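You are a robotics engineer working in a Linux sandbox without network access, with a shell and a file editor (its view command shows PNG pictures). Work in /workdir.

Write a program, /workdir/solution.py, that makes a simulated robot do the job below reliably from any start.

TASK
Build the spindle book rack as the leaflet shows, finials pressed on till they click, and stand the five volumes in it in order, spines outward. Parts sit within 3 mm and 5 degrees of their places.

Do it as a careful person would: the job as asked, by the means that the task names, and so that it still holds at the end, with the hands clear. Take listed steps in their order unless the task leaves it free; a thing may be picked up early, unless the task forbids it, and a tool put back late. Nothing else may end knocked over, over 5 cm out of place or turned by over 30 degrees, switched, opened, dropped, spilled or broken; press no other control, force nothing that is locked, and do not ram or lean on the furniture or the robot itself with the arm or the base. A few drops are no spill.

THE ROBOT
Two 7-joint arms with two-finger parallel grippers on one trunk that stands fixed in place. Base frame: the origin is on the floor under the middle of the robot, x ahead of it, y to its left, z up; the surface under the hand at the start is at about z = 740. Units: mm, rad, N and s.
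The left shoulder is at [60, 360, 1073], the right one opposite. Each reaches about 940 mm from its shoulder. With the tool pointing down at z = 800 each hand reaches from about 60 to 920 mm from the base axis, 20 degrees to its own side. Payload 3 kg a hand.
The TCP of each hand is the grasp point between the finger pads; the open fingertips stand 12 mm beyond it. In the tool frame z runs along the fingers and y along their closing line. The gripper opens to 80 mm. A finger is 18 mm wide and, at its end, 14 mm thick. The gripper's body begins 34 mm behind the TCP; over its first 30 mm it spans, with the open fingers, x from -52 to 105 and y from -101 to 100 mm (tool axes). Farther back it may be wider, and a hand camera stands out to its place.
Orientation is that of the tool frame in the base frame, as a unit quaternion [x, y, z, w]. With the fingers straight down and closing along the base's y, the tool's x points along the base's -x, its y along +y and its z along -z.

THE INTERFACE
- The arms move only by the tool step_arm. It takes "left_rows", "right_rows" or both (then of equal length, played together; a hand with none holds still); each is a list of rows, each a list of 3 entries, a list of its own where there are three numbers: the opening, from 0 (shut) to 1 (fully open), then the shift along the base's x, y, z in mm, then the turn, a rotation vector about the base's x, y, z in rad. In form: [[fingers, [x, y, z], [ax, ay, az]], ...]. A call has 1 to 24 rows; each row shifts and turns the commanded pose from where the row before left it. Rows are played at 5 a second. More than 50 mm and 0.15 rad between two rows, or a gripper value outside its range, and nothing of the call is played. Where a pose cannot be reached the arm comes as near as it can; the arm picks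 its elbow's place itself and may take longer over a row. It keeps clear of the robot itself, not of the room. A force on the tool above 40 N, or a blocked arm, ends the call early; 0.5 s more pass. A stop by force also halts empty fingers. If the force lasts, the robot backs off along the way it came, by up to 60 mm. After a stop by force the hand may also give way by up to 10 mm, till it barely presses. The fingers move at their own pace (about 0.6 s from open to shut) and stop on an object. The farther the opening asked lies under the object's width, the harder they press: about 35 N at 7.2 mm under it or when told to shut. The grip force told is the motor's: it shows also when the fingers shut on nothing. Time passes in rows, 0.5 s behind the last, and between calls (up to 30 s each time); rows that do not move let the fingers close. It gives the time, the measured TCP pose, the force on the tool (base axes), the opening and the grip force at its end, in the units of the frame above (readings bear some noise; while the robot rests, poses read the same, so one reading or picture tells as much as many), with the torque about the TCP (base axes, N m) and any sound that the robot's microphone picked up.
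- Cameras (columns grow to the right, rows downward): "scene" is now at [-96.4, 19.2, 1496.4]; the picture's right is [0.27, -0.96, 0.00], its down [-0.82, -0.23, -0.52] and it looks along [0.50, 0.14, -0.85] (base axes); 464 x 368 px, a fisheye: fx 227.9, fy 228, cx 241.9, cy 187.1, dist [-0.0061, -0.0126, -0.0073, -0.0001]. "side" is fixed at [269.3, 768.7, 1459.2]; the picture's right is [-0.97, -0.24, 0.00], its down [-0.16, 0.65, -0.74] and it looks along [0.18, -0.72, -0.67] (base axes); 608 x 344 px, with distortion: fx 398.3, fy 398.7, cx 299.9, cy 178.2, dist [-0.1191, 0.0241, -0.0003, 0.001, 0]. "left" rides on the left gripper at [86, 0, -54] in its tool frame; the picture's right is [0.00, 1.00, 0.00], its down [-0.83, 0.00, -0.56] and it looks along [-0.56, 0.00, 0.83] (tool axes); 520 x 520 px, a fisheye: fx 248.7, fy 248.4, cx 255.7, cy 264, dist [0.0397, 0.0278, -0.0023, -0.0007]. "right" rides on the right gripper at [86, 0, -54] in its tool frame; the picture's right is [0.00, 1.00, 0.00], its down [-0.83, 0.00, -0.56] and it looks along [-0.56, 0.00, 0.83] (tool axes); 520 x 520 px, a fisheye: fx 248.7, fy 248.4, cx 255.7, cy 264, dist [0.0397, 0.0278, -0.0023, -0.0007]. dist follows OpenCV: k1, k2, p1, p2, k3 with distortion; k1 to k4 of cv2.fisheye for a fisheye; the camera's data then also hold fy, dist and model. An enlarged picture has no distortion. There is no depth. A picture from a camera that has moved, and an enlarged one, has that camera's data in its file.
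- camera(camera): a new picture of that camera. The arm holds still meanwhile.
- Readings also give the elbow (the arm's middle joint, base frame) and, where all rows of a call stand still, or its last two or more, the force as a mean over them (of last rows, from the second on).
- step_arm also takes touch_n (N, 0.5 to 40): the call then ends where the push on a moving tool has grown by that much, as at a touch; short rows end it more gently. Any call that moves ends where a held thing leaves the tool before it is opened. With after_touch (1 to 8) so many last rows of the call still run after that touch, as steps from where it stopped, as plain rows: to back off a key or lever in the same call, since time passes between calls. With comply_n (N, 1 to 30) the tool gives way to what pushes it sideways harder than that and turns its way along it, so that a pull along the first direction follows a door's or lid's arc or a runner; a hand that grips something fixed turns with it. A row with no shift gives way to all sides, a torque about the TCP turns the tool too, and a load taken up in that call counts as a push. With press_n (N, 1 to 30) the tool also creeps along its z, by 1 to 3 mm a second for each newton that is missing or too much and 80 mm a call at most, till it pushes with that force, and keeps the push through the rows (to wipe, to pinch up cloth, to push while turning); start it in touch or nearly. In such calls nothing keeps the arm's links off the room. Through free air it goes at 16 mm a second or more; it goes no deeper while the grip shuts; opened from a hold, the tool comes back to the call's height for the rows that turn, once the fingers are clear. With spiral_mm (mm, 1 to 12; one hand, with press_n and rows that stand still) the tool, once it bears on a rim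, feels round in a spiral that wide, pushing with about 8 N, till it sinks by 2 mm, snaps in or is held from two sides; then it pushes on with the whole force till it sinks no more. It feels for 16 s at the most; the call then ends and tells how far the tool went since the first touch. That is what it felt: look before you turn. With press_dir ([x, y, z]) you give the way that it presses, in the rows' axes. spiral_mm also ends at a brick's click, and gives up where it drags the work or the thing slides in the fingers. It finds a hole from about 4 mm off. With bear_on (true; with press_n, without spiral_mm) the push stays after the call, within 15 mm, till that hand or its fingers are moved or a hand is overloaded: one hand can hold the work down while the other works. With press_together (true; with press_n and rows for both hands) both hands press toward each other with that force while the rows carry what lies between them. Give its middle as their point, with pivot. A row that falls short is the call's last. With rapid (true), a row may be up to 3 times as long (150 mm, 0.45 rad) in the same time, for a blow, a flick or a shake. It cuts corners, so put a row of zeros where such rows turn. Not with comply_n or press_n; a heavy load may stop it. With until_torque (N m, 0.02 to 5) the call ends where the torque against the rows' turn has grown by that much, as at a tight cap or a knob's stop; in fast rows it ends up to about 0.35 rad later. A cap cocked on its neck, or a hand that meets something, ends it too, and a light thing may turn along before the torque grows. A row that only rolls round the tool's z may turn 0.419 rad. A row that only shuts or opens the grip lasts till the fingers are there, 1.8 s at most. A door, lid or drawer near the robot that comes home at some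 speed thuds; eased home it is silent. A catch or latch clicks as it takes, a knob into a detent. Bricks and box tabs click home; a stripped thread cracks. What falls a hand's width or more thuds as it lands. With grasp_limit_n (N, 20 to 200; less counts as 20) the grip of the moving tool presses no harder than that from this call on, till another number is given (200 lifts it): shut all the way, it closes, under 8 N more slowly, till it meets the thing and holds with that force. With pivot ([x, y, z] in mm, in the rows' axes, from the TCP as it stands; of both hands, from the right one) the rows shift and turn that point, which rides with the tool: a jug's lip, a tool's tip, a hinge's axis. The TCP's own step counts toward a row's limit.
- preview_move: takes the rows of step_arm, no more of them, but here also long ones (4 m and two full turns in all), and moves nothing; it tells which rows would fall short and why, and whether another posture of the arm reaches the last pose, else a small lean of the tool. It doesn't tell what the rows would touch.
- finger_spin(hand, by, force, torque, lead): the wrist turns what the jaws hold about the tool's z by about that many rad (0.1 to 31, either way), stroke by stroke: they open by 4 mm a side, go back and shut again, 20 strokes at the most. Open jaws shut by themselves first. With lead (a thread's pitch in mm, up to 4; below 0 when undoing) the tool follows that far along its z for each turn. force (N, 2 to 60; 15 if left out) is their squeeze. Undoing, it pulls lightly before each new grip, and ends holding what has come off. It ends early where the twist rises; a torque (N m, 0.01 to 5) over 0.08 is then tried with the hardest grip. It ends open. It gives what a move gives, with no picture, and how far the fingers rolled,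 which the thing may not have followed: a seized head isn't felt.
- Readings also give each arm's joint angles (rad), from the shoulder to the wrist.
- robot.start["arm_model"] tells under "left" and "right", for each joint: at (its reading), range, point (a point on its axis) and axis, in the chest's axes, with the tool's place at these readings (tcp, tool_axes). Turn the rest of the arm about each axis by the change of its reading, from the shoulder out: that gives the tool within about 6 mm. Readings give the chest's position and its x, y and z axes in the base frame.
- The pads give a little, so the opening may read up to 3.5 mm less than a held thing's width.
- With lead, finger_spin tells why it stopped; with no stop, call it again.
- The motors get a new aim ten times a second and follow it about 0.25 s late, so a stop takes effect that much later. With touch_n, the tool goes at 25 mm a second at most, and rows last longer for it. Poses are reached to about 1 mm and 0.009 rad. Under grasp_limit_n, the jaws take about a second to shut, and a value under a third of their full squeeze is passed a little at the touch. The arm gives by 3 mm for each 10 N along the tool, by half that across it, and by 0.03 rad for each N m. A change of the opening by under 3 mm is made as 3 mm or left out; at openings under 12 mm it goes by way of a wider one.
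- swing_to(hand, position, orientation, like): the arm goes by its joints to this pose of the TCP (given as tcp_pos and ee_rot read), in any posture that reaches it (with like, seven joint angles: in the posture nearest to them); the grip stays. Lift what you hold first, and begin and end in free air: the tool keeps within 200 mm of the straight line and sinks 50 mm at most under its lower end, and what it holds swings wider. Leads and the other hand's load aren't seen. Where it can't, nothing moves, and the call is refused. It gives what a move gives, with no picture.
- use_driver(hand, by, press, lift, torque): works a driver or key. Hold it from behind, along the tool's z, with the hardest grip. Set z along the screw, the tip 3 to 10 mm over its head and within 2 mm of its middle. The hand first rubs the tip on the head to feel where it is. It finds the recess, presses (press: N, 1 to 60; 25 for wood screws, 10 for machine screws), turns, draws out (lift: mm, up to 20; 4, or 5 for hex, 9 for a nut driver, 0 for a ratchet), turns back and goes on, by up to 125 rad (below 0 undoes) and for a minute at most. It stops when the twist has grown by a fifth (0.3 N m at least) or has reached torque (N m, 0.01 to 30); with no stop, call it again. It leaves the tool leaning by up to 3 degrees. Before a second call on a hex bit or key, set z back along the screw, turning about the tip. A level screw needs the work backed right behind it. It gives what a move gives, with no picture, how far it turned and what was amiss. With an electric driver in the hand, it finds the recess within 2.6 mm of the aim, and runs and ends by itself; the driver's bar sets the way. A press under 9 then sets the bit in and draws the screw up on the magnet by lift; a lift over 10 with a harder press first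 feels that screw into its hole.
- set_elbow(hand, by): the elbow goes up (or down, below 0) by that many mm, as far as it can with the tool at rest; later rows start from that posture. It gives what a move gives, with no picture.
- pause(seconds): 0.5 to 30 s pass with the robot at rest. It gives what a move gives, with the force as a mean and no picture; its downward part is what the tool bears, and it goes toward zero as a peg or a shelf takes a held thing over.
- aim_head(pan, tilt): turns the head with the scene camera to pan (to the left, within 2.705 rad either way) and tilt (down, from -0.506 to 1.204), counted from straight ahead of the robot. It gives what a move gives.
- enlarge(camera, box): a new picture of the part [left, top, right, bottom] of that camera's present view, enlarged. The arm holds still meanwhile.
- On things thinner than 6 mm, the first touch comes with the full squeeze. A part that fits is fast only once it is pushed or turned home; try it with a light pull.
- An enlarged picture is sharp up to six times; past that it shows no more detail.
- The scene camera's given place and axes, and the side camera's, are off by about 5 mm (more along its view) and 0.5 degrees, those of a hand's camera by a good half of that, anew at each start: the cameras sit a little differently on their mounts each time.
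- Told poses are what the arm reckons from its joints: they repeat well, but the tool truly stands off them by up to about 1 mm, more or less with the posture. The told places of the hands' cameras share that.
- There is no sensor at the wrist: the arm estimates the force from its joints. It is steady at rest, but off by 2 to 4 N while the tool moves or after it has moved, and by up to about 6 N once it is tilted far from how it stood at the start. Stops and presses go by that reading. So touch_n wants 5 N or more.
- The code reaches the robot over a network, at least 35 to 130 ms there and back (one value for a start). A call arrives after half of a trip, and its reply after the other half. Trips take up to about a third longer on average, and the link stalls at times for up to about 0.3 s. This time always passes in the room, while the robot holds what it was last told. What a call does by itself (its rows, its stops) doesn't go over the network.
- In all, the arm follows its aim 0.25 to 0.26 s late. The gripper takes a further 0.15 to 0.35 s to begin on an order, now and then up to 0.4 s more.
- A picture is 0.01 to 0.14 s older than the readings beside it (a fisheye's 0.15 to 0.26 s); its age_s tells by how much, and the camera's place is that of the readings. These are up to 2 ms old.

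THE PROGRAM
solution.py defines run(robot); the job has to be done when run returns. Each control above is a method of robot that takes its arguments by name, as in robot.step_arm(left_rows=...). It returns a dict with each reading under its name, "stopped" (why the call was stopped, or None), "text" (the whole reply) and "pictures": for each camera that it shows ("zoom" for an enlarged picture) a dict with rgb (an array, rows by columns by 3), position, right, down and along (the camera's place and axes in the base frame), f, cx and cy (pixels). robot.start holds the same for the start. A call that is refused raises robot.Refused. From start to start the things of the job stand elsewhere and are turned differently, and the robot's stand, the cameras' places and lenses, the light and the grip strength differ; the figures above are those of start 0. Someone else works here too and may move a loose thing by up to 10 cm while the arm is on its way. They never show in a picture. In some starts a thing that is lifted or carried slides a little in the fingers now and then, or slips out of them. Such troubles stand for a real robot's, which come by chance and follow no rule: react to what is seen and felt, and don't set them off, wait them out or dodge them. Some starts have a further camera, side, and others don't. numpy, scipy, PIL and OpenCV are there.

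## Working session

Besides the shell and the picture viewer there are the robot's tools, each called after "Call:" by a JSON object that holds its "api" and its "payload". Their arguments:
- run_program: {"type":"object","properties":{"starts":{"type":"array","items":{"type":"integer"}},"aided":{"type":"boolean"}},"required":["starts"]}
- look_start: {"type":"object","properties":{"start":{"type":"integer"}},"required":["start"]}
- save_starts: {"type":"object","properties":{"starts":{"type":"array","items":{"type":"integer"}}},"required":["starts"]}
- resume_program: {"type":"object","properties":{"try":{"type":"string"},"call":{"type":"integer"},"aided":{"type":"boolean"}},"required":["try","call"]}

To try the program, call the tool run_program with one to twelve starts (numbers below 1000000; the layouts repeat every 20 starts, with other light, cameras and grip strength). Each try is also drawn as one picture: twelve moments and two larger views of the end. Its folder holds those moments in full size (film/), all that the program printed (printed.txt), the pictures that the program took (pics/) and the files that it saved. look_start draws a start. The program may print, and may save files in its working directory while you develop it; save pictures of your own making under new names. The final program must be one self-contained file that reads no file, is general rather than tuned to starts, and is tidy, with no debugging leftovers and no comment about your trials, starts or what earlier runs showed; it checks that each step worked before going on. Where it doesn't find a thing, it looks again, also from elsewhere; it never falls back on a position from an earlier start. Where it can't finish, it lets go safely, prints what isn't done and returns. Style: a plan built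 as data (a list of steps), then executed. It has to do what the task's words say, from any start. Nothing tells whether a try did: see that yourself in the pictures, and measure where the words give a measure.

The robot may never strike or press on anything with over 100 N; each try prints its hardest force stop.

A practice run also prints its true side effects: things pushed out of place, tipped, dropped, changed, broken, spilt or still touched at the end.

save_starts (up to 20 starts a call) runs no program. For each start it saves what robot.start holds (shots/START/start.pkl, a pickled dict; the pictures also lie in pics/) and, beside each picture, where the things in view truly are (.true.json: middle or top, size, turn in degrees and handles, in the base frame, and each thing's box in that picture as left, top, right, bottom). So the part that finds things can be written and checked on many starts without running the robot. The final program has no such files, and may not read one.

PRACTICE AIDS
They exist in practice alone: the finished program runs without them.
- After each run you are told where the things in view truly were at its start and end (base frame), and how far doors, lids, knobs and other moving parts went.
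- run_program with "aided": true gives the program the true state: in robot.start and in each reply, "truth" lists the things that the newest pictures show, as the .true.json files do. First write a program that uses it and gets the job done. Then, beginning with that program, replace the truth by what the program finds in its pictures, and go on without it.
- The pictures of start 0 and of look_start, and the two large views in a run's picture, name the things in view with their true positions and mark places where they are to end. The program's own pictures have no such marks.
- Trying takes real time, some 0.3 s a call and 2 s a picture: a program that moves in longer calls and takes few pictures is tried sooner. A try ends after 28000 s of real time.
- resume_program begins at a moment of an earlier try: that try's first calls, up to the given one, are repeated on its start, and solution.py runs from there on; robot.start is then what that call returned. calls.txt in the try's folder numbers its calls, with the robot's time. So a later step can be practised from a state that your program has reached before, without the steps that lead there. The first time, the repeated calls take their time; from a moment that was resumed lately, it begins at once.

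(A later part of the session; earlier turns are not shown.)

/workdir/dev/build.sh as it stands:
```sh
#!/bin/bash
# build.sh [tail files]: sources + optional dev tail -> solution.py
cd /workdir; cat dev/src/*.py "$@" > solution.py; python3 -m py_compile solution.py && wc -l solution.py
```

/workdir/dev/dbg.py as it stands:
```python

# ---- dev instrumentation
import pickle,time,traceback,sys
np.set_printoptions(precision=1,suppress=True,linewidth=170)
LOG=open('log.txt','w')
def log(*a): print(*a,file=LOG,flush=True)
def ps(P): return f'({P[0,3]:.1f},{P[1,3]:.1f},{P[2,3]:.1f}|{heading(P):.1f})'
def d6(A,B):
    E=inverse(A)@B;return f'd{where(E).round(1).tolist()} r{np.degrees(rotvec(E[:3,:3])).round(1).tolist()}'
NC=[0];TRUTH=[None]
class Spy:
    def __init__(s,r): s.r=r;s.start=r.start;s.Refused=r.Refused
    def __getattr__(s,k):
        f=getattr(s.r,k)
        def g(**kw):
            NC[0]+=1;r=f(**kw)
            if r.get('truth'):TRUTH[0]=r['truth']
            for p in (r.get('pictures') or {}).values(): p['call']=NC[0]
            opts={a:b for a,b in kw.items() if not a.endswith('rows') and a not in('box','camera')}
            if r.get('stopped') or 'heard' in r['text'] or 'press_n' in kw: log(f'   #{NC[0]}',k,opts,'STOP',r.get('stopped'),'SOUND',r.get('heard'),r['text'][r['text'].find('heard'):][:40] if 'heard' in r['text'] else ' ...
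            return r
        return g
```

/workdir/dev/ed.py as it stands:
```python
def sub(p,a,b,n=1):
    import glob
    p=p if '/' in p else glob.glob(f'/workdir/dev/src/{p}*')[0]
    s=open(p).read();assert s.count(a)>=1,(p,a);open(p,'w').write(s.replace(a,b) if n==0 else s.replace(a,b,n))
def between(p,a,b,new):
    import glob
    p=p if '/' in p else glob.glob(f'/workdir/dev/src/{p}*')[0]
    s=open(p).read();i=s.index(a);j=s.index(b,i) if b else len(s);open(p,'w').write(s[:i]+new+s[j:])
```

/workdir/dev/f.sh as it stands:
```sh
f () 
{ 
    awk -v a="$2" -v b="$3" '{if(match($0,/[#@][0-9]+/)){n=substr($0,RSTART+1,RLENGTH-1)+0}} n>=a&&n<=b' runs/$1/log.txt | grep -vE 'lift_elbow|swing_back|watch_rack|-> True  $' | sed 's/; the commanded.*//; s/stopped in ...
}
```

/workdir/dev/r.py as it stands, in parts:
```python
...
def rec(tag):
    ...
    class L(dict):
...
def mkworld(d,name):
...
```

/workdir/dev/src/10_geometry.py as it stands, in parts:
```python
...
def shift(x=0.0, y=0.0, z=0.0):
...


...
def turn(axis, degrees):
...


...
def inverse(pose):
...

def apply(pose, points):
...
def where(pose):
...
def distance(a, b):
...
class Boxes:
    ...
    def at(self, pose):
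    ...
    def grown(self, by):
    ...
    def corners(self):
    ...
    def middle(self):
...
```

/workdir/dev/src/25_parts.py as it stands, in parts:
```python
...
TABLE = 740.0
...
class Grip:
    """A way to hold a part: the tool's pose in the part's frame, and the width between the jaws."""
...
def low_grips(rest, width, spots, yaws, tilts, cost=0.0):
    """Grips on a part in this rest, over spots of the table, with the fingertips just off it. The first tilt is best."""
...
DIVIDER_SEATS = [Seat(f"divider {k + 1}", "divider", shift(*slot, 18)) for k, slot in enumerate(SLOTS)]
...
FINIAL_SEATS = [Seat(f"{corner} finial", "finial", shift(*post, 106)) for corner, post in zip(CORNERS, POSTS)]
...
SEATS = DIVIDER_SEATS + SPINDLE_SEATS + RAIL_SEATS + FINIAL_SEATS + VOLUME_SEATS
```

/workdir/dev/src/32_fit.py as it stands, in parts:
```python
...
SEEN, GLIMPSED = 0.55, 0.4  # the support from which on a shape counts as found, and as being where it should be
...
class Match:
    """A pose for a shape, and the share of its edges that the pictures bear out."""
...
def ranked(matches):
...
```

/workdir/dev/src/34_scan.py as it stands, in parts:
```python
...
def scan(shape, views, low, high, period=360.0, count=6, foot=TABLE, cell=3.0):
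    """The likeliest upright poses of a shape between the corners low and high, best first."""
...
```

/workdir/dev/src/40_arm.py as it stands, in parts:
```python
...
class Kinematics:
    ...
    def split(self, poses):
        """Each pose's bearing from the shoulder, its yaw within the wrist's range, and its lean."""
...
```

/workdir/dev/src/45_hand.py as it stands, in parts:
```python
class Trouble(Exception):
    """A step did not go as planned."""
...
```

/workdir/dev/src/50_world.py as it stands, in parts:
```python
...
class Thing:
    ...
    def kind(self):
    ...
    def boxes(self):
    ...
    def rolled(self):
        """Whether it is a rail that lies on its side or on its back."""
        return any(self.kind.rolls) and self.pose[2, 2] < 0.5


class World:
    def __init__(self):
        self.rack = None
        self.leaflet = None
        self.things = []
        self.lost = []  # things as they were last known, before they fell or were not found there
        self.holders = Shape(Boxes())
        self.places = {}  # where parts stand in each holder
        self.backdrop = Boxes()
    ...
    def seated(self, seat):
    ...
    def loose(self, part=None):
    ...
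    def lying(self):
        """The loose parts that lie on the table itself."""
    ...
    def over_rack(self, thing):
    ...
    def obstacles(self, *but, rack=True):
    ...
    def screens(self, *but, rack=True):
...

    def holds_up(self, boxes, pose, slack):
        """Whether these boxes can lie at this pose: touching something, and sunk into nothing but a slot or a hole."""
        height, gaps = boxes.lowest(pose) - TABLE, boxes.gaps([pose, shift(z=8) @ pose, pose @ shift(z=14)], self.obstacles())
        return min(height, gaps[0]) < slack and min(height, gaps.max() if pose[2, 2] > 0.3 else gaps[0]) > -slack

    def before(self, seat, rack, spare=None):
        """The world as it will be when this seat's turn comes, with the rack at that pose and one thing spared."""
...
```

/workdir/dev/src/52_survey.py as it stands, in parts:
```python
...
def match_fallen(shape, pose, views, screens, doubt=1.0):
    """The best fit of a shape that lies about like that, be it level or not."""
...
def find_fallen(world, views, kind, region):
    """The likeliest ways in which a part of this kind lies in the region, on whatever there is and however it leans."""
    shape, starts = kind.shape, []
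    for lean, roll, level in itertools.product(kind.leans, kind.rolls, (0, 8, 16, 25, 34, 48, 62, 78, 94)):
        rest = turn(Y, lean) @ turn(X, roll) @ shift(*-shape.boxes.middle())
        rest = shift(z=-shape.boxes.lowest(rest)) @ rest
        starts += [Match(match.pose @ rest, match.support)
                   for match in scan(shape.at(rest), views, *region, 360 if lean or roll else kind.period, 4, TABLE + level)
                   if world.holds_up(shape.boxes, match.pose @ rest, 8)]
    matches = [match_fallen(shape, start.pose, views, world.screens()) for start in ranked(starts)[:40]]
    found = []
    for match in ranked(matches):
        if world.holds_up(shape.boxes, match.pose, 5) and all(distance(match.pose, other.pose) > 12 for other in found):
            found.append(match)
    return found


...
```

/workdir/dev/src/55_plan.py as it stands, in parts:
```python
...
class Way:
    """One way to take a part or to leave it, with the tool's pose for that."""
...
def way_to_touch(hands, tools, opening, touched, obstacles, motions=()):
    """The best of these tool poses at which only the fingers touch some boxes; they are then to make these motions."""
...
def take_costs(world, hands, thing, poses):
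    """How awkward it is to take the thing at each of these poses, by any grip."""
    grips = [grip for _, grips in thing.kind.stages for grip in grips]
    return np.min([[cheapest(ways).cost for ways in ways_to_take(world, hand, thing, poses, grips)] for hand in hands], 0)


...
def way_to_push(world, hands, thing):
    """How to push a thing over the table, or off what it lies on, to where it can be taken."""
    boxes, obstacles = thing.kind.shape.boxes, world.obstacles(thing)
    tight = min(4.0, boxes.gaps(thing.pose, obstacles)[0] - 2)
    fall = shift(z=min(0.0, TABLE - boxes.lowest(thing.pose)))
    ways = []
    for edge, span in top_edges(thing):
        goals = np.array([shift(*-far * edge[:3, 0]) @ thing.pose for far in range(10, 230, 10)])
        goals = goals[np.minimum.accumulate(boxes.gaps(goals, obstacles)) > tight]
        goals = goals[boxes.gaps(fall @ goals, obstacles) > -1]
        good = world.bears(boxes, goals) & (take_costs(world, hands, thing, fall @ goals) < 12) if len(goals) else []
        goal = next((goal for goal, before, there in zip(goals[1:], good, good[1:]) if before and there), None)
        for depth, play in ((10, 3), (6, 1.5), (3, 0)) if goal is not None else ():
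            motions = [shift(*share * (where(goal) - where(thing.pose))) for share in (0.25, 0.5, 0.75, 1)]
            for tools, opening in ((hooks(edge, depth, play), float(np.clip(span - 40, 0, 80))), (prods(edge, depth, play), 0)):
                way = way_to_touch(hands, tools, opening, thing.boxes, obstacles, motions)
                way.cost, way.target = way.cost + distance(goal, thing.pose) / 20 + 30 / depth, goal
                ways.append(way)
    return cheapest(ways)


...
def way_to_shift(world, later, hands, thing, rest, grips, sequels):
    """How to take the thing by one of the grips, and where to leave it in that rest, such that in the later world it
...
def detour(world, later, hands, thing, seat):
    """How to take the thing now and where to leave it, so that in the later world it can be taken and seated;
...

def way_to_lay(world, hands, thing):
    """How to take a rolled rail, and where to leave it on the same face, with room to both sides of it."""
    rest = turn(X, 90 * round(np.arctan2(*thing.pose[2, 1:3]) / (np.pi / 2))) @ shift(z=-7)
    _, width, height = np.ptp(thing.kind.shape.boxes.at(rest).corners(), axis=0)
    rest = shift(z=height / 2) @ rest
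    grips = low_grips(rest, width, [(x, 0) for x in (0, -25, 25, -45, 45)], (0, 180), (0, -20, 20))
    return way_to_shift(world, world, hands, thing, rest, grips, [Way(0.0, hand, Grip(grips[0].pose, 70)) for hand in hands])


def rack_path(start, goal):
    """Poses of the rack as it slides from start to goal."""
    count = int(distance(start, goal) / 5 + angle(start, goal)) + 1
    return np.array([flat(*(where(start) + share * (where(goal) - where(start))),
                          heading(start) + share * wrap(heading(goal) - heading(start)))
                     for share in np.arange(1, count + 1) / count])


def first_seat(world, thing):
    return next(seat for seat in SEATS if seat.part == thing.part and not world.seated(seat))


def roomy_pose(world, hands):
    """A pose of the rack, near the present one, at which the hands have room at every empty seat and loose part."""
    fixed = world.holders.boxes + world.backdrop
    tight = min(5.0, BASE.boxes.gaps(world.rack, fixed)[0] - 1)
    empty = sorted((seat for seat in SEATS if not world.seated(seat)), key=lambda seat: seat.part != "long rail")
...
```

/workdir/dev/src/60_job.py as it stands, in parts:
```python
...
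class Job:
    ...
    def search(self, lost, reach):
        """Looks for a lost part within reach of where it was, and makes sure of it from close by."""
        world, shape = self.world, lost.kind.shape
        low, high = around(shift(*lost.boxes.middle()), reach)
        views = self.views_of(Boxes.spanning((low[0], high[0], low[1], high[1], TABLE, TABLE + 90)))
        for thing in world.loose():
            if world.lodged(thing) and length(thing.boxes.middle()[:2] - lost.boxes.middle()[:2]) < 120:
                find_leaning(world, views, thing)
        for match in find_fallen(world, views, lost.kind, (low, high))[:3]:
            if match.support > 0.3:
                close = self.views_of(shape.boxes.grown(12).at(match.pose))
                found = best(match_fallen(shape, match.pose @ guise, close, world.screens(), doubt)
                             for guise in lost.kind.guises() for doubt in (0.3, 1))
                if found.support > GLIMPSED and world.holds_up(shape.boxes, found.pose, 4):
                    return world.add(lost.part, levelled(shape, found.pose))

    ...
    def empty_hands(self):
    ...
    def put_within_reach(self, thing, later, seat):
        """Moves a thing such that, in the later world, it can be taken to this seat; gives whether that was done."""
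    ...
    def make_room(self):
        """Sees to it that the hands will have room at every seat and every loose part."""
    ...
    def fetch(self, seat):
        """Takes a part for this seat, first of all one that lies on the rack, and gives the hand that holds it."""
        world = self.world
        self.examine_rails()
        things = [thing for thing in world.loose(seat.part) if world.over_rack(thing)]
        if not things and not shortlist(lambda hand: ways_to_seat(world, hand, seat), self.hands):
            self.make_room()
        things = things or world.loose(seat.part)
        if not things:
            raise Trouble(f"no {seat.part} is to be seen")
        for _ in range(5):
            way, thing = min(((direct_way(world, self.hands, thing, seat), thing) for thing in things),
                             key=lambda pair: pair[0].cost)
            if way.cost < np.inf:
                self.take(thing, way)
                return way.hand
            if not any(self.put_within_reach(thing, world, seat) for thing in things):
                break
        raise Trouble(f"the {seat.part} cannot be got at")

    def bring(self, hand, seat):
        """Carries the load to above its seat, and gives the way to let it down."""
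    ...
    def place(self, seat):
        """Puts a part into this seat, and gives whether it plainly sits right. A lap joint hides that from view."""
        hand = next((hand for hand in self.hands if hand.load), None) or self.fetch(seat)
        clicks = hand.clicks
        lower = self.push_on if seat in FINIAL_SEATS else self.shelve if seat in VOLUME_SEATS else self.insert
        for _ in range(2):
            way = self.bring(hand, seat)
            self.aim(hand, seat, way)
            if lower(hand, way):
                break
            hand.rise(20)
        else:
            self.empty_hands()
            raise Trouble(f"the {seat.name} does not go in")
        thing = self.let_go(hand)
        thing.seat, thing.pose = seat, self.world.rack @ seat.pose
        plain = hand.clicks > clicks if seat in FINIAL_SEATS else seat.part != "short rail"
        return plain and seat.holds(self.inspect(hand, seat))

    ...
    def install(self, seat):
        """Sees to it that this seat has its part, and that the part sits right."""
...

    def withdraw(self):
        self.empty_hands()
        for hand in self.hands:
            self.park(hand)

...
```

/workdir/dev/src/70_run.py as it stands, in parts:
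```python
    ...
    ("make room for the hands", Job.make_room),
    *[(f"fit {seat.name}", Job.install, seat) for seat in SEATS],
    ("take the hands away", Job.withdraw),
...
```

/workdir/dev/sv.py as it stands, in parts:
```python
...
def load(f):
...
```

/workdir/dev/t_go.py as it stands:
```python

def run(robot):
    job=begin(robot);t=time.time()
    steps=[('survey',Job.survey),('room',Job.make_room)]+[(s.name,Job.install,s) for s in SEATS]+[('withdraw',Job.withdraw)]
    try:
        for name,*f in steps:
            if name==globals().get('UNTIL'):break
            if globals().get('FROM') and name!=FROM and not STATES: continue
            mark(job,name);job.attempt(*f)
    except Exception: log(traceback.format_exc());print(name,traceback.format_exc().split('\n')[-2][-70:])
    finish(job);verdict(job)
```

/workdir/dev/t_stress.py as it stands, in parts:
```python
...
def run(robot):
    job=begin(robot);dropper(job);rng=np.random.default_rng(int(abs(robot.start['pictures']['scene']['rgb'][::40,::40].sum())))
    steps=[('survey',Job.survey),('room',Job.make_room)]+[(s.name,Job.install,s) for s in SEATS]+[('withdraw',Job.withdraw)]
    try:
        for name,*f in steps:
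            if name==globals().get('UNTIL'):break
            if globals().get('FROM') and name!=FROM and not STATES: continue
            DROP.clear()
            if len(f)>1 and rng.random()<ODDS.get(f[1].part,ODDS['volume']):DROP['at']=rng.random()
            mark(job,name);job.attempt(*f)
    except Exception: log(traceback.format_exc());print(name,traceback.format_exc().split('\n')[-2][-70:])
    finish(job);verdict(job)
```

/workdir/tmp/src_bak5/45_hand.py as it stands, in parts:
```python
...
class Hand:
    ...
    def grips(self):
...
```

```bash
cd /workdir && cat > tmp/b.py <<'E'
import glob,re,numpy as np,collections
E=collections.defaultdict(list)
for f in sorted(glob.glob('/workdir/runs/049*/log.txt')+glob.glob('/workdir/runs/05[06]*/log.txt')):
    for l in open(f):
        m=re.match(r'FINAL (.*) \[(.*)\] (\d+)',l)
        if m:
            v=np.array(eval(m[2]));
            if np.linalg.norm(v)<6: E[m[1]].append((*v,int(m[3]),f.split('/')[-2]))
for k,v in E.items():
    a=np.array([x[:4] for x in v],float);n=np.linalg.norm(a[:,:3],axis=1)
    print(f'{k:20s} n{len(v)} mean',a[:,:3].mean(0).round(1),'sd',a[:,:3].std(0).round(1),'max',n.max().round(1),'tilt',a[:,3].max(),[ (x[4][2:3]+x[4][9:],np.round(x[:3],1).tolist()) for x,q in zip(v,n) if q>2.3])
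E
python3 tmp/b.py; sed -n '/def verdict/,/^def /p' dev/dbg.py dev/t_main.py | head -40
```

```text
divider 1            n36 mean [-0.3 -0.   0. ] sd [0.5 0.6 0. ] max 1.5 tilt 2.0 []
divider 2            n35 mean [-0.2 -0.   0. ] sd [0.6 0.5 0. ] max 1.7 tilt 0.0 []
divider 3            n35 mean [0.1 0.  0. ] sd [0.4 0.5 0. ] max 1.4 tilt 0.0 []
divider 4            n34 mean [0.4 0.1 0. ] sd [0.5 0.7 0. ] max 1.6 tilt 0.0 []
back left spindle    n34 mean [-0.3  0.1  0. ] sd [0.5 0.8 0. ] max 1.9 tilt 1.0 []
back right spindle   n34 mean [0.4 0.1 0. ] sd [0.6 0.7 0. ] max 2.3 tilt 0.0 [('9257', [1.5, -1.8, 0.0])]
front left spindle   n34 mean [-0.2 -0.1  0. ] sd [0.7 1.  0.2] max 4.9 tilt 6.0 [('0259', [0.5, -4.8, 1.0]), ('6313', [2.5, 0.7, 0.0])]
front right spindle  n34 mean [0.5 0.2 0. ] sd [0.4 0.7 0. ] max 1.9 tilt 0.0 []
back rail            n29 mean [0.1 0.2 0. ] sd [0.7 0.6 0. ] max 2.2 tilt 0.0 []
left rail            n28 mean [-0.2  0.5  0. ] sd [0.7 0.7 0. ] max 3.1 tilt 2.0 [('6313', [2.5, 1.8, 0.0])]
right rail           n28 mean [0.7 0.4 0.1] sd [0.5 0.8 0.7] max 4.3 tilt 4.0 [('9258', [0.6, 1.4, 4.0])]
volume 1             n24 mean [-0.4 -0.5  0. ] sd [1.2 1.1 0. ] max 2.9 tilt 2.0 [('9211', [0.0, -2.9, 0.0]), ('9242', [-1.6, -2.0, 0.0]), ('9246', [-2.5, 0.6, 0.0]), ('0264', [-2.3, 0.6, 0.0]), ('6313', [2.3, 1.3, 0.0])]
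volume 2             n23 mean [-0.8  0.8  0. ] sd [0.8 0.8 0. ] max 3.0 tilt 0.0 [('9247', [-0.7, 2.3, 0.0]), ('9259', [-2.8, 1.0, 0.0]), ('6317', [-0.9, 2.7, 0.0])]
volume 3             n22 mean [0.2 0.1 0. ] sd [0.8 0.8 0. ] max 2.1 tilt 0.0 []
volume 4             n22 mean [-0.2  0.4  0. ] sd [0.8 0.7 0. ] max 2.1 tilt 0.0 []
def verdict(job):
    T=job.robot.camera(camera='scene').get('truth') or [];b=[t for t in T if t['name']=='rack base']
    if not b:return
    B=flat(*b[0]['centre'][:2],TABLE,heading(job.world.rack)+wrap(b[0]['yaw']-heading(job.world.rack),180));out=[]
    for s in SEATS:
        c=apply(B@s.pose,KINDS[s.part].shape.boxes.middle())+(B[:3,1]*-.7 if s in VOLUME_SEATS else 0);ts=[t for t in T if t['name']==s.part]
        if ts:
            t=min(ts,key=lambda t:length(t['centre']-c));e=length(t['centre']-c)
            log('FINAL',s.name,(B[:3,:3].T@(t['centre']-c)).round(1).tolist(),t['tilt'])
            if e>2.8 or t['tilt']>2:out.append(f"{s.name}:{(B[:3,:3].T@(t['centre']-c)).round(1).tolist()}t{t['tilt']}")
    import resource
    print('off:',*out[:4],len(out),'clicks',sum(h.clicks for h in job.hands),resource.getrusage(0).ru_maxrss//1024,'MB')
```

```bash
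cd /workdir && . dev/f.sh; f 056_start301 140 440 170 | grep -v "^ *fallen\|load @\|re_rack\|OFF" | head -70
```

```text
 #146 roomy_pose
  -> (510.0,18.5,740.0|86.4)  
#146 install divider 1
 #146 grasp divider(484.1,-163.4,746.0|90.1) Way[right c2.9 [484.0,-163.0,811.0] yaw0 lean[0.0,0.0] rel0.0]
  resting @152 s0.81 d[-0.4,0.5,0.3] r[0.0,0.0,0.0]
  -> None gap11.5 
 #156 bring right divider 1
  !! the divider slipped out of the jaws
 !! the divider slipped out of the jaws
#159 recover 0
 #162 search divider(484.8,-163.6,894.4|-90.0) 110
  #179 find_fallen (.,.)
   -> M(484.3,-162.3,745.6|90.4) s0.76t1 M(482.1,-175.7,746.9|91.8) s0.48t10 M(480.0,-209.8,821.7|-89.4) s0.38t16  (6s)
  search @196 s0.75 d[0.1,0.1,0.4] r[-0.1,0.1,-0.1]
#196 install divider 1
 #196 grasp divider(484.2,-162.1,746.0|-89.7) Way[right c3.0 [484.0,-163.0,811.0] yaw0 lean[1.0,0.0] rel0.0]
  resting @202 s0.81 d[-0.3,-0.1,0.6] r[-0.0,-0.0,0.1]
  -> None gap11.5 
 #206 bring right divider 1
  -> Way[right c1.6 [514.0,-41.0,824.0] yaw-4 lean[-0.0,-0.0] rel1]  
 #210 aim right divider 1 Way[right c1.6 [514.0,-41.0,824.0] yaw-4 lean[-0.0,-0.0] rel1]
 #218 insert right Way[right c1.6 [514.0,-41.0,824.0] yaw-4 lean[-0.0,-0.0] rel1]
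  -> True F[-0.9,-1.2,0.4] gap11.5 
 #222 inspect right divider 1
  inspect @224 s0.61 d[1.6,1.1,0.2] r[2.2,-1.2,0.4] T[-0.1,0.0,0.4] y-1 t0
  -> (1.6,1.1,0.2|0.4)  
#224 install divider 2
 #224 grasp divider(484.2,-211.4,746.0|90.1) Way[right c4.3 [484.0,-211.0,811.0] yaw0 lean[0.0,0.0] rel0.0]
  resting @230 s0.82 d[-0.3,0.8,0.5] r[0.0,0.0,0.3]
  -> None gap11.5 
 #234 bring right divider 2
   #238 step_arm {} STOP None SOUND thud heard: thud
  !! the divider slipped out of the jaws
 !! the divider slipped out of the jaws
#238 recover 0
 #241 search divider(516.1,-2.4,894.7|-93.6) 110
  #258 find_fallen (.,.)
   -> M(584.2,70.7,763.0|176.4) s0.43t35 M(516.9,36.6,768.2|86.8) s0.33t7 M(518.6,-12.9,766.9|83.7) s0.33t6  (5s)
  search @280 s0.30 d[-2.2,3.5,7.6] r[0.5,-4.5,-0.6]
  search @301 s0.28 d[1.7,-0.9,0.7] r[-3.2,4.0,-0.8]
  search @327 s0.33 d[9.1,4.2,4.2] r[3.9,-6.4,1.1]
 #327 look_round
#377 install divider 2
 #377 grasp divider(484.3,-259.4,746.0|90.1) Way[right c4.6 [484.0,-259.0,811.0] yaw0 lean[0.0,0.0] rel0.0]
  resting @386 s0.82 d[-0.1,0.2,0.5] r[0.0,0.0,0.2]
  -> None gap11.5 
 #390 bring right divider 2
  -> Way[right c3.2 [516.0,-2.0,827.0] yaw-3 lean[-0.0,0.0] rel5]  
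 #395 aim right divider 2 Way[right c3.2 [516.0,-2.0,827.0] yaw-3 lean[-0.0,0.0] rel5]
 #403 insert right Way[right c3.2 [516.0,-2.0,827.0] yaw-3 lean[-0.0,0.0] rel5]
  -> True F[0.0,0.6,-0.1] gap11.5 
 #407 inspect right divider 2
  inspect @409 s0.70 d[-0.4,0.1,0.2] r[-0.0,0.1,0.0] T[0.3,-0.3,0.5] y-1 t0
  -> (-0.4,0.1,0.2|0.0)  
#409 install divider 3
 #409 grasp divider(484.4,-307.4,746.0|90.1) Way[right c4.8 [484.0,-307.0,811.0] yaw0 lean[0.0,0.0] rel0.0]
  resting @415 s0.79 d[-0.3,-0.5,0.4] r[0.0,0.0,0.2]
  -> None gap11.5 
 #419 bring right divider 3
  -> Way[right c3.0 [519.0,37.0,828.0] yaw-3 lean[0.0,0.0] rel5]  
 #424 aim right divider 3 Way[right c3.0 [519.0,37.0,828.0] yaw-3 lean[0.0,0.0] rel5]
 #432 insert right Way[right c3.0 [519.0,37.0,828.0] yaw-3 lean[0.0,0.0] rel5]
  -> True F[-1.2,1.9,-1.2] gap11.5 
 #436 inspect right divider 3
  inspect @438 s0.72 d[-0.6,0.2,-0.1] r[0.0,0.4,0.3] T[-0.1,-0.2,0.4] y-1 t0
  -> (-0.6,0.2,-0.1|0.3)  
#438 install divider 4
 !! no divider is to be seen
#438 recover 0
 #440 search divider(516.1,-2.4,894.7|-93.6) 110
```

```bash
cd /workdir && . dev/f.sh; f 056_start305 436 1300 170 | grep -v "^ *fallen\|load @\|re_rack\|OFF\|resting\|recover\|_loose" | head -70
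```

```text
 #438 inspect right back right spindle
  inspect @440 s0.70 d[-0.1,-0.2,0.1] r[0.0,0.1,-0.0] T[0.1,0.5,-0.1] y15 t0
  -> (-0.1,-0.2,0.1|-0.0)  
#440 install front left spindle
 #440 grasp spindle(794.4,-160.8,748.0|90.2) Way[right c5.1 [794.0,-161.0,835.0] yaw15 lean[0.0,0.0] rel0.0]
  -> None gap7.2 
 #450 bring right front left spindle
  !! the spindle slipped out of the jaws
 !! the spindle slipped out of the jaws
 #456 search spindle(788.1,-147.4,894.9|16.6) 110
  #472 find_fallen (.,.)
   -> M(794.3,-161.9,771.4|152.2) s0.83t90 M(792.1,-247.8,772.3|-90.4) s0.50t91 M(799.0,-165.1,760.6|-117.0) s0.46t48  (12s)
  search @489 s0.80 d[0.2,0.2,0.2] r[-0.0,-0.1,-0.0]
  search @506 s0.41 d[1.6,0.6,0.1] r[1.2,-1.2,0.0]
  search @523 s0.39 d[-3.4,-2.2,3.1] r[0.1,-0.8,0.0]
 #523 look_round
#574 install front left spindle
 #574 grasp spindle(794.2,-110.8,748.0|90.2) Way[right c5.5 [794.0,-111.0,836.0] yaw30 lean[0.0,-15.0] rel0.0]
  -> None gap7.2 
 #587 bring right front left spindle
  -> Way[right c2.1 [641.0,154.0,849.0] yaw45 lean[-0.0,-15.0] rel1]  
 #592 aim right front left spindle Way[right c2.1 [641.0,154.0,849.0] yaw45 lean[-0.0,-15.0] rel1]
 #600 insert right Way[right c2.1 [641.0,154.0,849.0] yaw45 lean[-0.0,-15.0] rel1]
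  -> True F[0.1,1.1,0.8] gap7.2 
 #604 inspect right front left spindle
  inspect @606 s0.75 d[0.1,0.1,0.2] r[0.2,-0.0,0.0] T[0.6,0.7,0.2] y15 t0
  -> (0.1,0.1,0.2|0.0)  
#606 install front right spindle
 !! no spindle is to be seen
 #608 search spindle(788.1,-147.4,894.9|16.6) 110
  #625 find_fallen (.,.)
   -> M(794.5,-162.0,770.9|160.1) s0.81t90 M(792.3,-248.0,771.9|-90.3) s0.50t91 M(797.1,-244.5,759.5|92.3) s0.43t72  (12s)
  search @642 s0.83 d[-0.5,0.2,-0.1] r[-0.1,0.0,0.0]
  search @659 s0.42 d[2.6,0.4,0.3] r[0.4,-3.9,0.0]
#659 install front right spindle
 #659 detour spindle(792.0,-247.7,769.3|88.6) front right spindle
  -> (Way[right c4.2 [792.0,-231.0,776.0] yaw89 lean[-0.0,-2.0] rel0.0],Way[right c1.2 [499.0,-550.0,754.0] yaw-0 lean[0.0,0.0] rel0.0])  
 #659 relocate spindle(792.0,-247.7,769.3|88.6) Way[right c4.2 [792.0,-231.0,776.0] yaw89 lean[-0.0,-2.0] rel0.0] Way[right c1.2 [499.0,-550.0,754.0] yaw-0 lean[0.0,0.0] 
  #659 grasp spindle(792.0,-247.7,769.3|88.6) Way[right c4.2 [792.0,-231.0,776.0] yaw89 lean[-0.0,-2.0] rel0.0]
   !! the spindle is not where it was
  !! the spindle is not where it was
 !! the spindle is not where it was
 #667 search spindle(792.0,-247.7,769.3|88.6) 150
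  #684 find_fallen (.,.)
   -> M(794.2,-162.3,771.2|-130.6) s0.87t89 M(790.8,-247.6,768.3|89.2) s0.61t85 M(781.7,-242.5,790.9|-102.1) s0.58t111  (16s)
  search @701 s0.82 d[-0.1,0.4,-0.1] r[-0.5,1.2,0.0]
  search @718 s0.41 d[-3.1,-0.6,-0.1] r[0.4,5.1,-0.0]
  search @735 s0.35 d[1.6,-3.0,-0.8] r[-3.3,-0.6,0.0]
 #735 look_round
#782 install front right spindle
 !! no spindle is to be seen
 #784 search spindle(792.0,-247.7,769.3|88.6) 190
  #804 find_fallen (.,.)
   -> M(794.5,-162.5,770.6|-94.3) s0.89t90 M(792.0,-248.1,768.3|107.7) s0.69t87 M(777.7,-179.2,811.9|106.1) s0.66t122  (19s)
  search @821 s0.82 d[-0.4,0.1,-0.5] r[-0.1,0.2,0.0]
  search @838 s0.41 d[-0.3,-0.6,0.4] r[-0.3,0.1,0.0]
#838 install front right spindle
 #838 detour spindle(792.6,-247.6,768.6|108.4) front right spindle
  -> (Way[right c5.2 [793.0,-231.0,775.0] yaw89 lean[1.0,-3.0] rel0.0],Way[right c1.2 [499.0,-550.0,754.0] yaw-0 lean[0.0,0.0] rel0.0])  
 #838 relocate spindle(792.6,-247.6,768.6|108.4) Way[right c5.2 [793.0,-231.0,775.0] yaw89 lean[1.0,-3.0] rel0.0] Way[right c1.2 [499.0,-550.0,754.0] yaw-0 lean[0.0,0.0] 
  #838 grasp spindle(792.6,-247.6,768.6|108.4) Way[right c5.2 [793.0,-231.0,775.0] yaw89 lean[1.0,-3.0] rel0.0]
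   !! the spindle is not where it was
  !! the spindle is not where it was
 !! the spindle is not where it was
 #846 search spindle(792.6,-247.6,768.6|108.4) 110
  #863 find_fallen (.,.)
   -> M(794.5,-162.3,771.7|89.0) s0.84t90 M(788.2,-247.7,774.3|-110.0) s0.46t94 M(793.9,-234.5,773.4|-112.9) s0.42t95  (11s)
  search @880 s0.83 d[-0.1,-0.1,-0.5] r[0.1,-0.1,-0.0]
  search @897 s0.40 d[4.7,-4.0,1.4] r[-5.8,-8.5,0.0]
#897 install front right spindle
```

```bash
cd /workdir && cp -r dev/src tmp/src_bak7 && dev/py - <<'E'
from ed import *
sub('50','''    def holds_up(self, boxes, pose, slack):
        """Whether these boxes can lie at this pose: touching something, and sunk into nothing but a slot or a hole."""
''','''    def holds_up(self, boxes, match, slack):
        """Whether these boxes can lie as they were found: touching something, and sunk into nothing but a slot or a
        hole. The more plainly they show, the less that counts."""
        pose, slack = match.pose, slack + 45 * max(0.0, match.support - SEEN)
''')
sub('52','''        starts += [Match(match.pose @ rest, match.support)
                   for match in scan(shape.at(rest), views, *region, 360 if lean or roll else kind.period, 4, TABLE + level)
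                   if world.holds_up(shape.boxes, match.pose @ rest, 8)]
    matches = [match_fallen(shape, start.pose, views, world.screens()) for start in ranked(starts)[:40]]
    found = []
    for match in ranked(matches):
        if world.holds_up(shape.boxes, match.pose, 5) and''','''        starts += [Match(match.pose @ rest, match.support)
                   for match in scan(shape.at(rest), views, *region, 360 if lean or roll else kind.period, 4, TABLE + level)]
    starts = [start for start in ranked(starts) if world.holds_up(shape.boxes, start, 8)]
    found = []
    for match in ranked(match_fallen(shape, start.pose, views, world.screens()) for start in starts[:40]):
        if world.holds_up(shape.boxes, match, 5) and''')
sub('60','world.holds_up(shape.boxes, found.pose, 4)','world.holds_up(shape.boxes, found, 4)')

# rolled rails: rest and grips as properties of the thing
sub('50','''        return any(self.kind.rolls) and self.pose[2, 2] < 0.5
''','''        return any(self.kind.rolls) and self.pose[2, 2] < 0.5

    def stages(self):
        """Its kind's stages; a rolled rail has but one, on the face that it lies on."""
        if not self.rolled:
            return self.kind.stages
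        rest = turn(X, 90 * round(np.arctan2(*self.pose[2, 1:3]) / (np.pi / 2))) @ shift(z=-7)
        _, width, height = np.ptp(self.kind.shape.boxes.at(rest).corners(), axis=0)
        rest = shift(z=height / 2) @ rest
        return [(rest, low_grips(rest, width, [(x, 0) for x in (0, -25, 25, -45, 45)], (0, 180), (0, -20, 20)))]
''')
sub('55','for _, grips in thing.kind.stages for grip in grips]','for _, grips in thing.stages() for grip in grips]')
between('55','def way_to_lay(','def rack_path(','''def way_to_lay(world, hands, thing):
    """How to take a rolled rail, and where to leave it on the same face, with room to both sides of it."""
    (rest, grips), = thing.stages()
    return way_to_shift(world, world, hands, thing, rest, grips, [Way(0.0, hand, Grip(grips[0].pose, 70)) for hand in hands])


def blockers(world, hands, thing):
    """The parts that have to come out of the rack again for a thing in it to be taken, the last fitted first."""
    def frees(out):
        opened = copy.copy(world)
        opened.things = [other for other in world.things if other not in out]
        return take_costs(opened, hands, thing, [thing.pose])[0] < 14

    seats = DIVIDER_SEATS if any(map(world.seated, FINIAL_SEATS)) else SEATS
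    out = [world.seated(seat) for seat in seats if world.seated(seat)]
    if frees([]) or not frees(out):
        return []
    for part in list(out):
        under = [other for other in out[:out.index(part)] if other.part not in ("divider", part.part)]
        if not under and frees([other for other in out if other is not part]):
            out.remove(part)
    return out[::-1]


''')
sub('55','''        for depth, play in ((10, 3), (6, 1.5), (3, 0)) if goal is not None else ():''','''        for depth, play, squeeze in ((10, 3, 0), (6, 1.5, 0), (3, 0, 0), (3, 0, 2.5)) if goal is not None else ():''')
sub('55','''                way = way_to_touch(hands, tools, opening, thing.boxes, obstacles, motions)
                way.cost, way.target = way.cost + distance(goal, thing.pose) / 20 + 30 / depth, goal''','''                way = way_to_touch(hands, tools, opening, thing.boxes, obstacles.grown(-squeeze), motions)
                way.cost, way.target = way.cost + distance(goal, thing.pose) / 20 + 30 / depth + 4 * squeeze, goal''')
sub('60','''            if not any(self.put_within_reach(thing, world, seat) for thing in things):
                break
        raise Trouble''','''            if not any(self.put_within_reach(thing, world, seat) for thing in things):
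                break
        if any(thing in world.lying() for thing in things):
            self.make_room()
        raise Trouble''')
sub('60','''        hand = next((hand for hand in self.hands if hand.load), None) or self.fetch(seat)
''','''        if any(hand.load and hand.load.part != seat.part for hand in self.hands):
            self.empty_hands()
        hand = next((hand for hand in self.hands if hand.load), None) or self.fetch(seat)
''')
sub('60','''    def withdraw(self):''','''    def dig_out(self, thing):
        """Gets a thing that has fallen into the rack back onto the table, if fitted parts are in the way: them first."""
        world = self.world
        out = blockers(world, self.hands, thing)
        for part in out + [thing] * bool(out):
            self.empty_hands()
            seat, part.seat = part.seat or first_seat(world, part), None
            if not self.put_within_reach(part, world.before(seat, world.rack, part), seat):
                raise Trouble(f"the {part.part} cannot be got out of the rack")

    def build_up_to(self, seat):
        """Fills this seat, and before it those whose parts had to come out again."""
        world = self.world
        for thing in world.loose():
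            if world.over_rack(thing) and not any(thing is hand.load for hand in self.hands):
                self.dig_out(thing)
        for due in SEATS[:SEATS.index(seat) + 1]:
            if due is seat or not world.seated(due):
                self.install(due)

    def withdraw(self):''')
sub('70','Job.install, seat','Job.build_up_to, seat')
E
sed -i 's/Job.install,s/Job.build_up_to,s/' dev/t_go.py dev/t_stress.py; grep -n "install" dev/*.py | grep -v resume.py | cut -c1-200; cat tmp/t_lose.py; cat dev/res.py; cat dev/t_main.py
```

```text
dev/books.py:7:        m=re.match(r'#\d+ install volume (\d)',l)
dev/stats.py:7:        m=re.match(r'#\d+ install (.*)',l)
dev/t_main.py:125:TRACED='press shelve set_down push_on survey draw_rack make_room install relocate grasp bring aim insert inspect watch_rack roomy_pose detour press_home recover search find_fallen lo
dev/tb.py:10:        m=re.match(r'#\d+ install (volume \d)',l)
_begin=begin
def begin(robot):
    job=_begin(robot);NC[0]=513
    for h in job.hands:h.opening=h.gap
    job.world.lose(job.world.loose('long rail')[0]);job.recover(0);return job
UNTIL='left rail'
# res.py RUN STEPNAME -> dev/resume.py with the embedded state; prints the call number
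import pickle,glob,sys,zlib,base64
run=sorted(glob.glob(f'/workdir/runs/{sys.argv[1]}*'))[-1];d=pickle.load(open(run+'/rec.pkl','rb'))
s=[s for n,s in d['states'] if n==sys.argv[2]][-1]
open('/workdir/dev/resume.py','w').write(f"RESUME={base64.b64encode(zlib.compress(pickle.dumps(dict(state=s,start=d['start']))))!r}\nFROM={sys.argv[2]!r}\n")
print(run.split('/')[-1],s['call'])

# ---- dev main
import base64,zlib
def dump_state(job):
    W=job.world
    return dict(call=NC[0],rack=W.rack,leaflet=W.leaflet,things=[(t.part,t.pose,SEATS.index(t.seat) if t.seat else None) for t in W.things],spots=W.spots,
      holders=[(b.poses,b.halves) for b in (W.holders.boxes,W.holders.cores)],hedges=W.holders.edges,backdrop=(W.backdrop.poses,W.backdrop.halves),
      hands=[dict(mount=h.mount,width=h.width,opening=h.opening,held=h.held,load=W.things.index(h.load) if h.load else None) for h in job.hands],
      extra={k:v for k,v in W.__dict__.items() if k not in('rack','leaflet','things','spots','holders','backdrop','lost')})
def slim(st):
    st={k:v for k,v in st.items() if k not in('text','truth')};st['pictures']={k:{**p,'rgb':np.zeros_like(p['rgb'])} for k,p in st['pictures'].items()};return st
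def restore(job,s):
    W=job.world;W.rack=s['rack'];W.leaflet=s['leaflet'];W.spots=s['spots'];W.backdrop=Boxes(*s['backdrop']);W.__dict__.update(s['extra'])
    W.holders=Shape(Boxes(*s['holders'][0]),s['hedges'],cores=Boxes(*s['holders'][1]))
    W.things=[Thing(p,P,None if k is None else SEATS[k]) for p,P,k in s['things']]
    for h,d in zip(job.hands,s['hands']):
        h.width=d.get('width',0);h.mount,h.opening,h.held=d['mount'],d['opening'],d['held'];h.load=None if d['load'] is None else W.things[d['load']]
    NC[0]=s['call']
def short(a):
    if isinstance(a,(Hand,Seat)):return a.name
    if isinstance(a,Thing):return a.part+ps(a.pose)
    if isinstance(a,Way):
        if a.hand is None:return 'NOWAY'
        _,yaw,lean=a.hand.kinematics.split(a.tool);return f'Way[{a.hand.name} c{a.cost:.1f} {where(a.tool).round().tolist()} yaw{yaw:.0f} lean{np.degrees(lean).round().tolist()[:2]} rel{a.release}]'
    if isinstance(a,np.ndarray) and a.shape==(4,4):return ps(a)
    if isinstance(a,Match):return f'M{ps(a.pose)} s{a.support:.2f}'
    if isinstance(a,(float,np.floating)):return f'{a:.2f}'
    if isinstance(a,(int,str,bool,np.bool_)) or a is None:return str(a)
    if isinstance(a,tuple):return '('+','.join(map(short,a))+')'
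    if isinstance(a,list) and a and isinstance(a[0],Match):return ' '.join(short(m)+f't{np.degrees(np.arccos(m.pose[2,2])):.0f}' for m in a[:3])
    return '.'
DEPTH=[0];VS=[];FITS=[];STATES=[]
def trace(owner,name,after=None):
    f=getattr(owner,name) if owner else globals()[name]
    def g(*a,**k):
        log(' '*DEPTH[0]+f'#{NC[0]} {name}',*[short(x) for x in a if short(x)!='.']);DEPTH[0]+=1;t=time.process_time()
        try: r=f(*a,**k)
        except Trouble as e: log(' '*DEPTH[0]+f'!! {e}');raise
        finally: DEPTH[0]-=1
        t=time.process_time()-t
        if r is not None or after: log(' '*DEPTH[0]+f' ->',short(r),after(r,*a) if after else '',f'({t:.0f}s)' if t>3 and not owner else '')
        return r
    setattr(owner,name,g) if owner else globals().__setitem__(name,g)
def instrument():
    _look=Hand.look
    def look(self,points=None):
        v=_look(self,points);VS.append(dict(pic={**v.lens,'rgb':None},pose=v.pose,bp=v.blinds.poses,bh=v.blinds.halves,call=v.call,tool=v.tool,gap=self.gap,hand=self.name,png=cv2.imencode('.jpg',v.lens['rgb'],[1,97])[1].tobytes()));return v
    Hand.look=look
    _play=Hand.play
    def play(self,poses,**o):
        a0=self.angles;r=_play(self,poses,**o)
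        if poses and not r and (distance(self.pose,poses[-1])>4 or angle(self.pose,poses[-1])>2.5) and not o:
            log(f'   #{NC[0]} OFF',self.name,d6(poses[-1],self.pose),'q',[round(float(x),2) for x in self.angles],'plan',[round(float(x),2) for x in self.kinematics.solve(poses[-1])[0][0]],self.reply['text'][:150].replace('\n',' '))
        return r
    Hand.play=play
    def wrapq(n):
        f=getattr(Hand,n)
        def g(self):
            a=self.angles;P=self.pose;f(self);log(f'   #{NC[0]} {n}',self.name,ps(P),'q',a.round(1).tolist()[:3],'->',self.angles.round(1).tolist()[:3],'plan',self.posture().round(1).tolist()[:3],f'{distance(P,self.pose):.1f}')
        setattr(Hand,n,g)
    wrapq('lift_elbow');wrapq('swing_back')
    _vi=View.__init__
    def vi(self,*a):_vi(self,*a);self.call=NC[0]
    View.__init__=vi
    _fit=fit;_best=best
    def fit2(shape,pose,views,spread,screens=Boxes()):
        m=_fit(shape,pose,views,spread,screens);m.rec=(shape,pose,views,screens)
        if sys._getframe(1).f_code.co_name not in('<genexpr>','<listcomp>','measure_load','refit','match_fallen','match_resting','find_leaning'): note(m,sys._getframe(1).f_code.co_name)
        return m
    def best2(ms):
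        m=_best(ms)
        if hasattr(m,'rec'):note(m,sys._getframe(1).f_code.co_name)
        return m
    def note(m,who):
        shape,pose,views,screens=m.rec
        if len(views)<3 or who in('measure_pin','measure_rack','search'): log(' '*DEPTH[0]+f'{who[-7:]} @{views[-1].call} s{m.support:.2f}',d6(pose,m.pose))
        v=views[-1];e=moved(shape.outline(apply(inverse(m.pose),v.eye)),m.pose);e=e[v.covers(e[:,0])&~(v.blinds+screens).hide(e[:,0],v.eye)]
        FITS.append((v.call,who,m.support,v.project(e[:,0]).astype(np.float32),e[:,5].any(1)))
    _mr=match_resting
    def match_resting2(shape,pose,views,screens):
        m=_mr(shape,pose,views,screens);m.rec=(shape,pose,views,screens);note(m,'resting');return m
    globals()['match_resting']=match_resting2
    _mf=match_fallen
    def match_fallen2(shape,pose,views,screens,*a):
        m=_mf(shape,pose,views,screens,*a);m.rec=(shape,pose,views,screens);return m
    globals()['match_fallen']=match_fallen2
    _rf=refit
    def refit2(shape,pose,views,spread,starts,screens=Boxes()):
        m=_rf(shape,pose,views,spread,starts,screens)
        if sys._getframe(1).f_code.co_name not in('measure_part','measure_finial'):m.rec=(shape,pose,views,screens);note(m,'inspect')
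        return m
    globals()['refit']=refit2
    globals()['fit']=fit2;globals()['best']=best2
    def tdiff(name,shape,P):
        c=(shape.boxes.at(P).corners().max(0)+shape.boxes.at(P).corners().min(0))/2
        ts=[t for t in TRUTH[0] or [] if t['name']==name]
        if not ts:return ''
        t=min(ts,key=lambda t:length(t['centre']-c))
        return f"T{(t['centre']-c).round(1).tolist()} y{wrap(t['yaw']-heading(P),90):.0f} t{t['tilt']}"
    def after(owner,name,g):
        f=getattr(owner,name)
        def h(*a,**k):
            r=f(*a,**k);x=g(*a)
            if x:LOG.seek(LOG.tell()-1);log('',x)
            return r
        setattr(owner,name,h)
    _cc=calibrate_camera
    def cc(hand,rack,bv,fv):
        m0=hand.mount;r=_cc(hand,rack,bv,fv);o=[]
        for v in bv:
            v.set_mount(hand.mount);f=_fit(BASE,r.pose,[v],(2,2,.6,0,0,.8));o.append(f"{(where(f.pose)-where(r.pose)).round(1).tolist()}s{f.support:.2f}")
        log('CAL',hand.name,f's{r.support:.2f}',d6(np.eye(4),hand.mount@inverse(m0)),*o,tdiff('rack base',BASE,r.pose));return r
    globals()['calibrate_camera']=cc
    _ml=Hand.measure_load
    def ml(h,v):
        old=h.held;_ml(h,v);shape=h.load.kind.shape
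        m=_fit(shape,h.load_pose(),[v],(.01,)*6);m.rec=(shape,h.pose@old,[v],Boxes());note(m,'load')
    Hand.measure_load=ml
    after(Hand,'measure_load',lambda h,*a:tdiff(h.load.part,h.load.kind.shape,h.load_pose()))
    after(Job,'measure_rack',lambda j,*a:tdiff('rack base',BASE,j.world.rack))
    after(Job,'inspect',lambda j,h,seat:tdiff(seat.part,KINDS[seat.part].shape,j.world.rack@seat.pose))
    for n in TRACED:
        if hasattr(Job,n):trace(Job,n,(lambda r,job,hand,*a:f'F{hand.force.round(1).tolist()} gap{hand.gap}') if n in('insert','shelve','push_on') else (lambda r,job,th,way,*a:f'gap{way.hand.gap}') if n=='grasp' else None)
        elif n in globals():trace(None,n)
TRACED='press shelve set_down push_on survey draw_rack make_room install relocate grasp bring aim insert inspect watch_rack roomy_pose detour press_home recover search find_fallen look_round check slide push roll right'.split()
def begin(robot):
    instrument();spy=Spy(robot);R=globals().get('RESUME')
    if R:
        R=pickle.loads(zlib.decompress(base64.b64decode(R)));now=spy.start;spy.start=R['start']
    job=Job(spy)
    if R:
        restore(job,R['state'])
        for h in job.hands:h.read(now)
    return job
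def mark(job,name):
    if job.world.rack is not None: STATES.append((name,dump_state(job)))
def finish(job):
    mark(job,'end')
    vs=VS
    pickle.dump(dict(views=vs,fits=FITS,states=STATES,start=slim(job.robot.start)),open('rec.pkl','wb'))
def verdict(job):
    T=job.robot.camera(camera='scene').get('truth') or [];b=[t for t in T if t['name']=='rack base']
    if not b:return
    B=flat(*b[0]['centre'][:2],TABLE,heading(job.world.rack)+wrap(b[0]['yaw']-heading(job.world.rack),180));out=[]
    for s in SEATS:
        c=apply(B@s.pose,KINDS[s.part].shape.boxes.middle())+(B[:3,1]*-.7 if s in VOLUME_SEATS else 0);ts=[t for t in T if t['name']==s.part]
        if ts:
            t=min(ts,key=lambda t:length(t['centre']-c));e=length(t['centre']-c)
            log('FINAL',s.name,(B[:3,:3].T@(t['centre']-c)).round(1).tolist(),t['tilt'])
            if e>2.8 or t['tilt']>2:out.append(f"{s.name}:{(B[:3,:3].T@(t['centre']-c)).round(1).tolist()}t{t['tilt']}")
    import resource
    print('off:',*out[:4],len(out),'clicks',sum(h.clicks for h in job.hands),resource.getrusage(0).ru_maxrss//1024,'MB')
```

```bash
cd /workdir && dev/py - <<'E'
from ed import *
sub('55','''    if frees([]) or not frees(out):
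        return []''','''    if "volume" in thing.part or frees([]) or not frees(out):
        return []''')
sub('60','''        """Gets a thing that has fallen into the rack back onto the table, if fitted parts are in the way: them first."""
        world = self.world
        out = blockers(world, self.hands, thing)
        for part in out + [thing] * bool(out):
''','''        """Gets a thing that lies in the rack back onto the table, and first the fitted parts that are in the way.
        One that is due next and can be taken is left there."""
        world = self.world
        out = blockers(world, self.hands, thing)
        due = next(seat for seat in SEATS if not world.seated(seat))
        for part in out + [thing] if out or thing.part != due.part else ():
''')
E
dev/build.sh; cat > tmp/a.py <<'E'
from r import *
import time
for s in (300,303,319,310):
    W,hands=mkworld(rec(f'056_start{s}'),-1)
    for t in W.loose():
        if W.over_rack(t):
            t0=time.time();b=blockers(W,hands,t)
            print(s,t.part,apply(inverse(W.rack),t.boxes.middle()).round(),t.pose[2,:3].round(2),[x.seat.name for x in b],f'{time.time()-t0:.1f}s')
            for p in b:
                seat,p.seat=p.seat,None
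                take,leave=detour(W,W.before(seat,W.rack,p),hands,p,seat);print('   ',seat.name,round(take.cost,1),round(leave.cost,1),leave.target is not None and where(leave.target).round())
                if leave.target is not None: p.pose=leave.target
            seat=first_seat(W,t)
            take,leave=way_to_lay(W,hands,t) if t.rolled else detour(W,W.before(seat,W.rack,t),hands,t,seat);print('   thing',take.cost,leave.cost)
E
dev/py tmp/a.py
```

```text
2331 solution.py
300 long rail [82. 43. 40.] [ 0.01 -0.02  1.  ] [] 0.0s
   thing inf inf
319 short rail [-83.  -6.  40.] [ 0.01 -0.01  1.  ] [] 0.0s
   thing inf inf
310 finial [-85.  30.  43.] [-1.    0.01  0.03] [] 0.2s
   thing inf inf
```

```bash
cd /workdir && sed -i 's/^    for t in W.loose():/    for h in hands:h.clearance=0.5\n    for t in W.loose():/' tmp/a.py && dev/py tmp/a.py; . dev/f.sh; f 056_start303 690 900 200 | grep -a -A3 "find_fallen" | head -20; grep -a FINAL runs/056_start300/log.txt | head -9;  dev/py dev/r.py 056_start300 map-1 709 056_start303 700n 696n 056_start319 map-1 749
```

```text
300 long rail [82. 43. 40.] [ 0.01 -0.02  1.  ] ['divider 4', 'divider 3'] 0.3s
    divider 4 4.8 1.2 [ 530. -340.  740.]
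    divider 3 4.5 1.6 [ 290. -250.  740.]
   thing 10.197025346733277 3.8689657043573833
319 short rail [-83.  -6.  40.] [ 0.01 -0.01  1.  ] [] 0.0s
   thing inf inf
310 finial [-85.  30.  43.] [-1.    0.01  0.03] ['right rail', 'left rail', 'back rail', 'back left spindle', 'divider 2', 'divider 1'] 0.9s
    right rail 2.4 1.5 [500. 170. 740.]
    left rail 3.4 2.5 [ 530. -100.  740.]
    back rail 6.5 2.9 [ 590. -460.  740.]
    back left spindle 2.0 1.3 [500.  80. 740.]
    divider 2 5.2 1.2 [ 530. -370.  740.]
    divider 1 2.8 1.3 [ 530. -580.  740.]
   thing 11.335097095997057 5.161774458456383
  #707 find_fallen (.,.)
   -> M(702.4,28.5,828.8|-89.9) s0.27t104 M(616.5,16.5,873.4|-77.5) s0.22t86 M(617.0,3.5,850.2|-67.0) s0.18t90  (29s)
 #707 look_round
#758 install back rail
--
  #782 find_fallen (.,.)
   -> M(692.4,35.7,818.7|-85.1) s0.36t81 M(679.1,30.5,839.1|-80.0) s0.35t79 M(665.3,-83.3,762.9|84.7) s0.33t107  (32s)
  search @799 s0.32 d[4.2,-1.1,1.5] r[-13.5,-0.8,1.2]
  search @816 s0.32 d[1.6,-0.1,0.7] r[-12.2,-0.9,-0.5]
FINAL divider 1 [-0.2, 0.0, 0.0] 0
FINAL divider 2 [-0.4, 0.0, 0.0] 0
FINAL divider 3 [0.4, -0.0, 0.0] 0
FINAL divider 4 [0.2, -0.0, 0.0] 0
FINAL back left spindle [-0.5, 0.0, 0.0] 0
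FINAL back right spindle [0.5, -0.0, 0.0] 0
FINAL front left spindle [-0.5, -1.0, 0.0] 0
FINAL front right spindle [0.5, -0.0, 0.0] 0
FINAL back rail [82.0, -13.0, -58.0] 0
```

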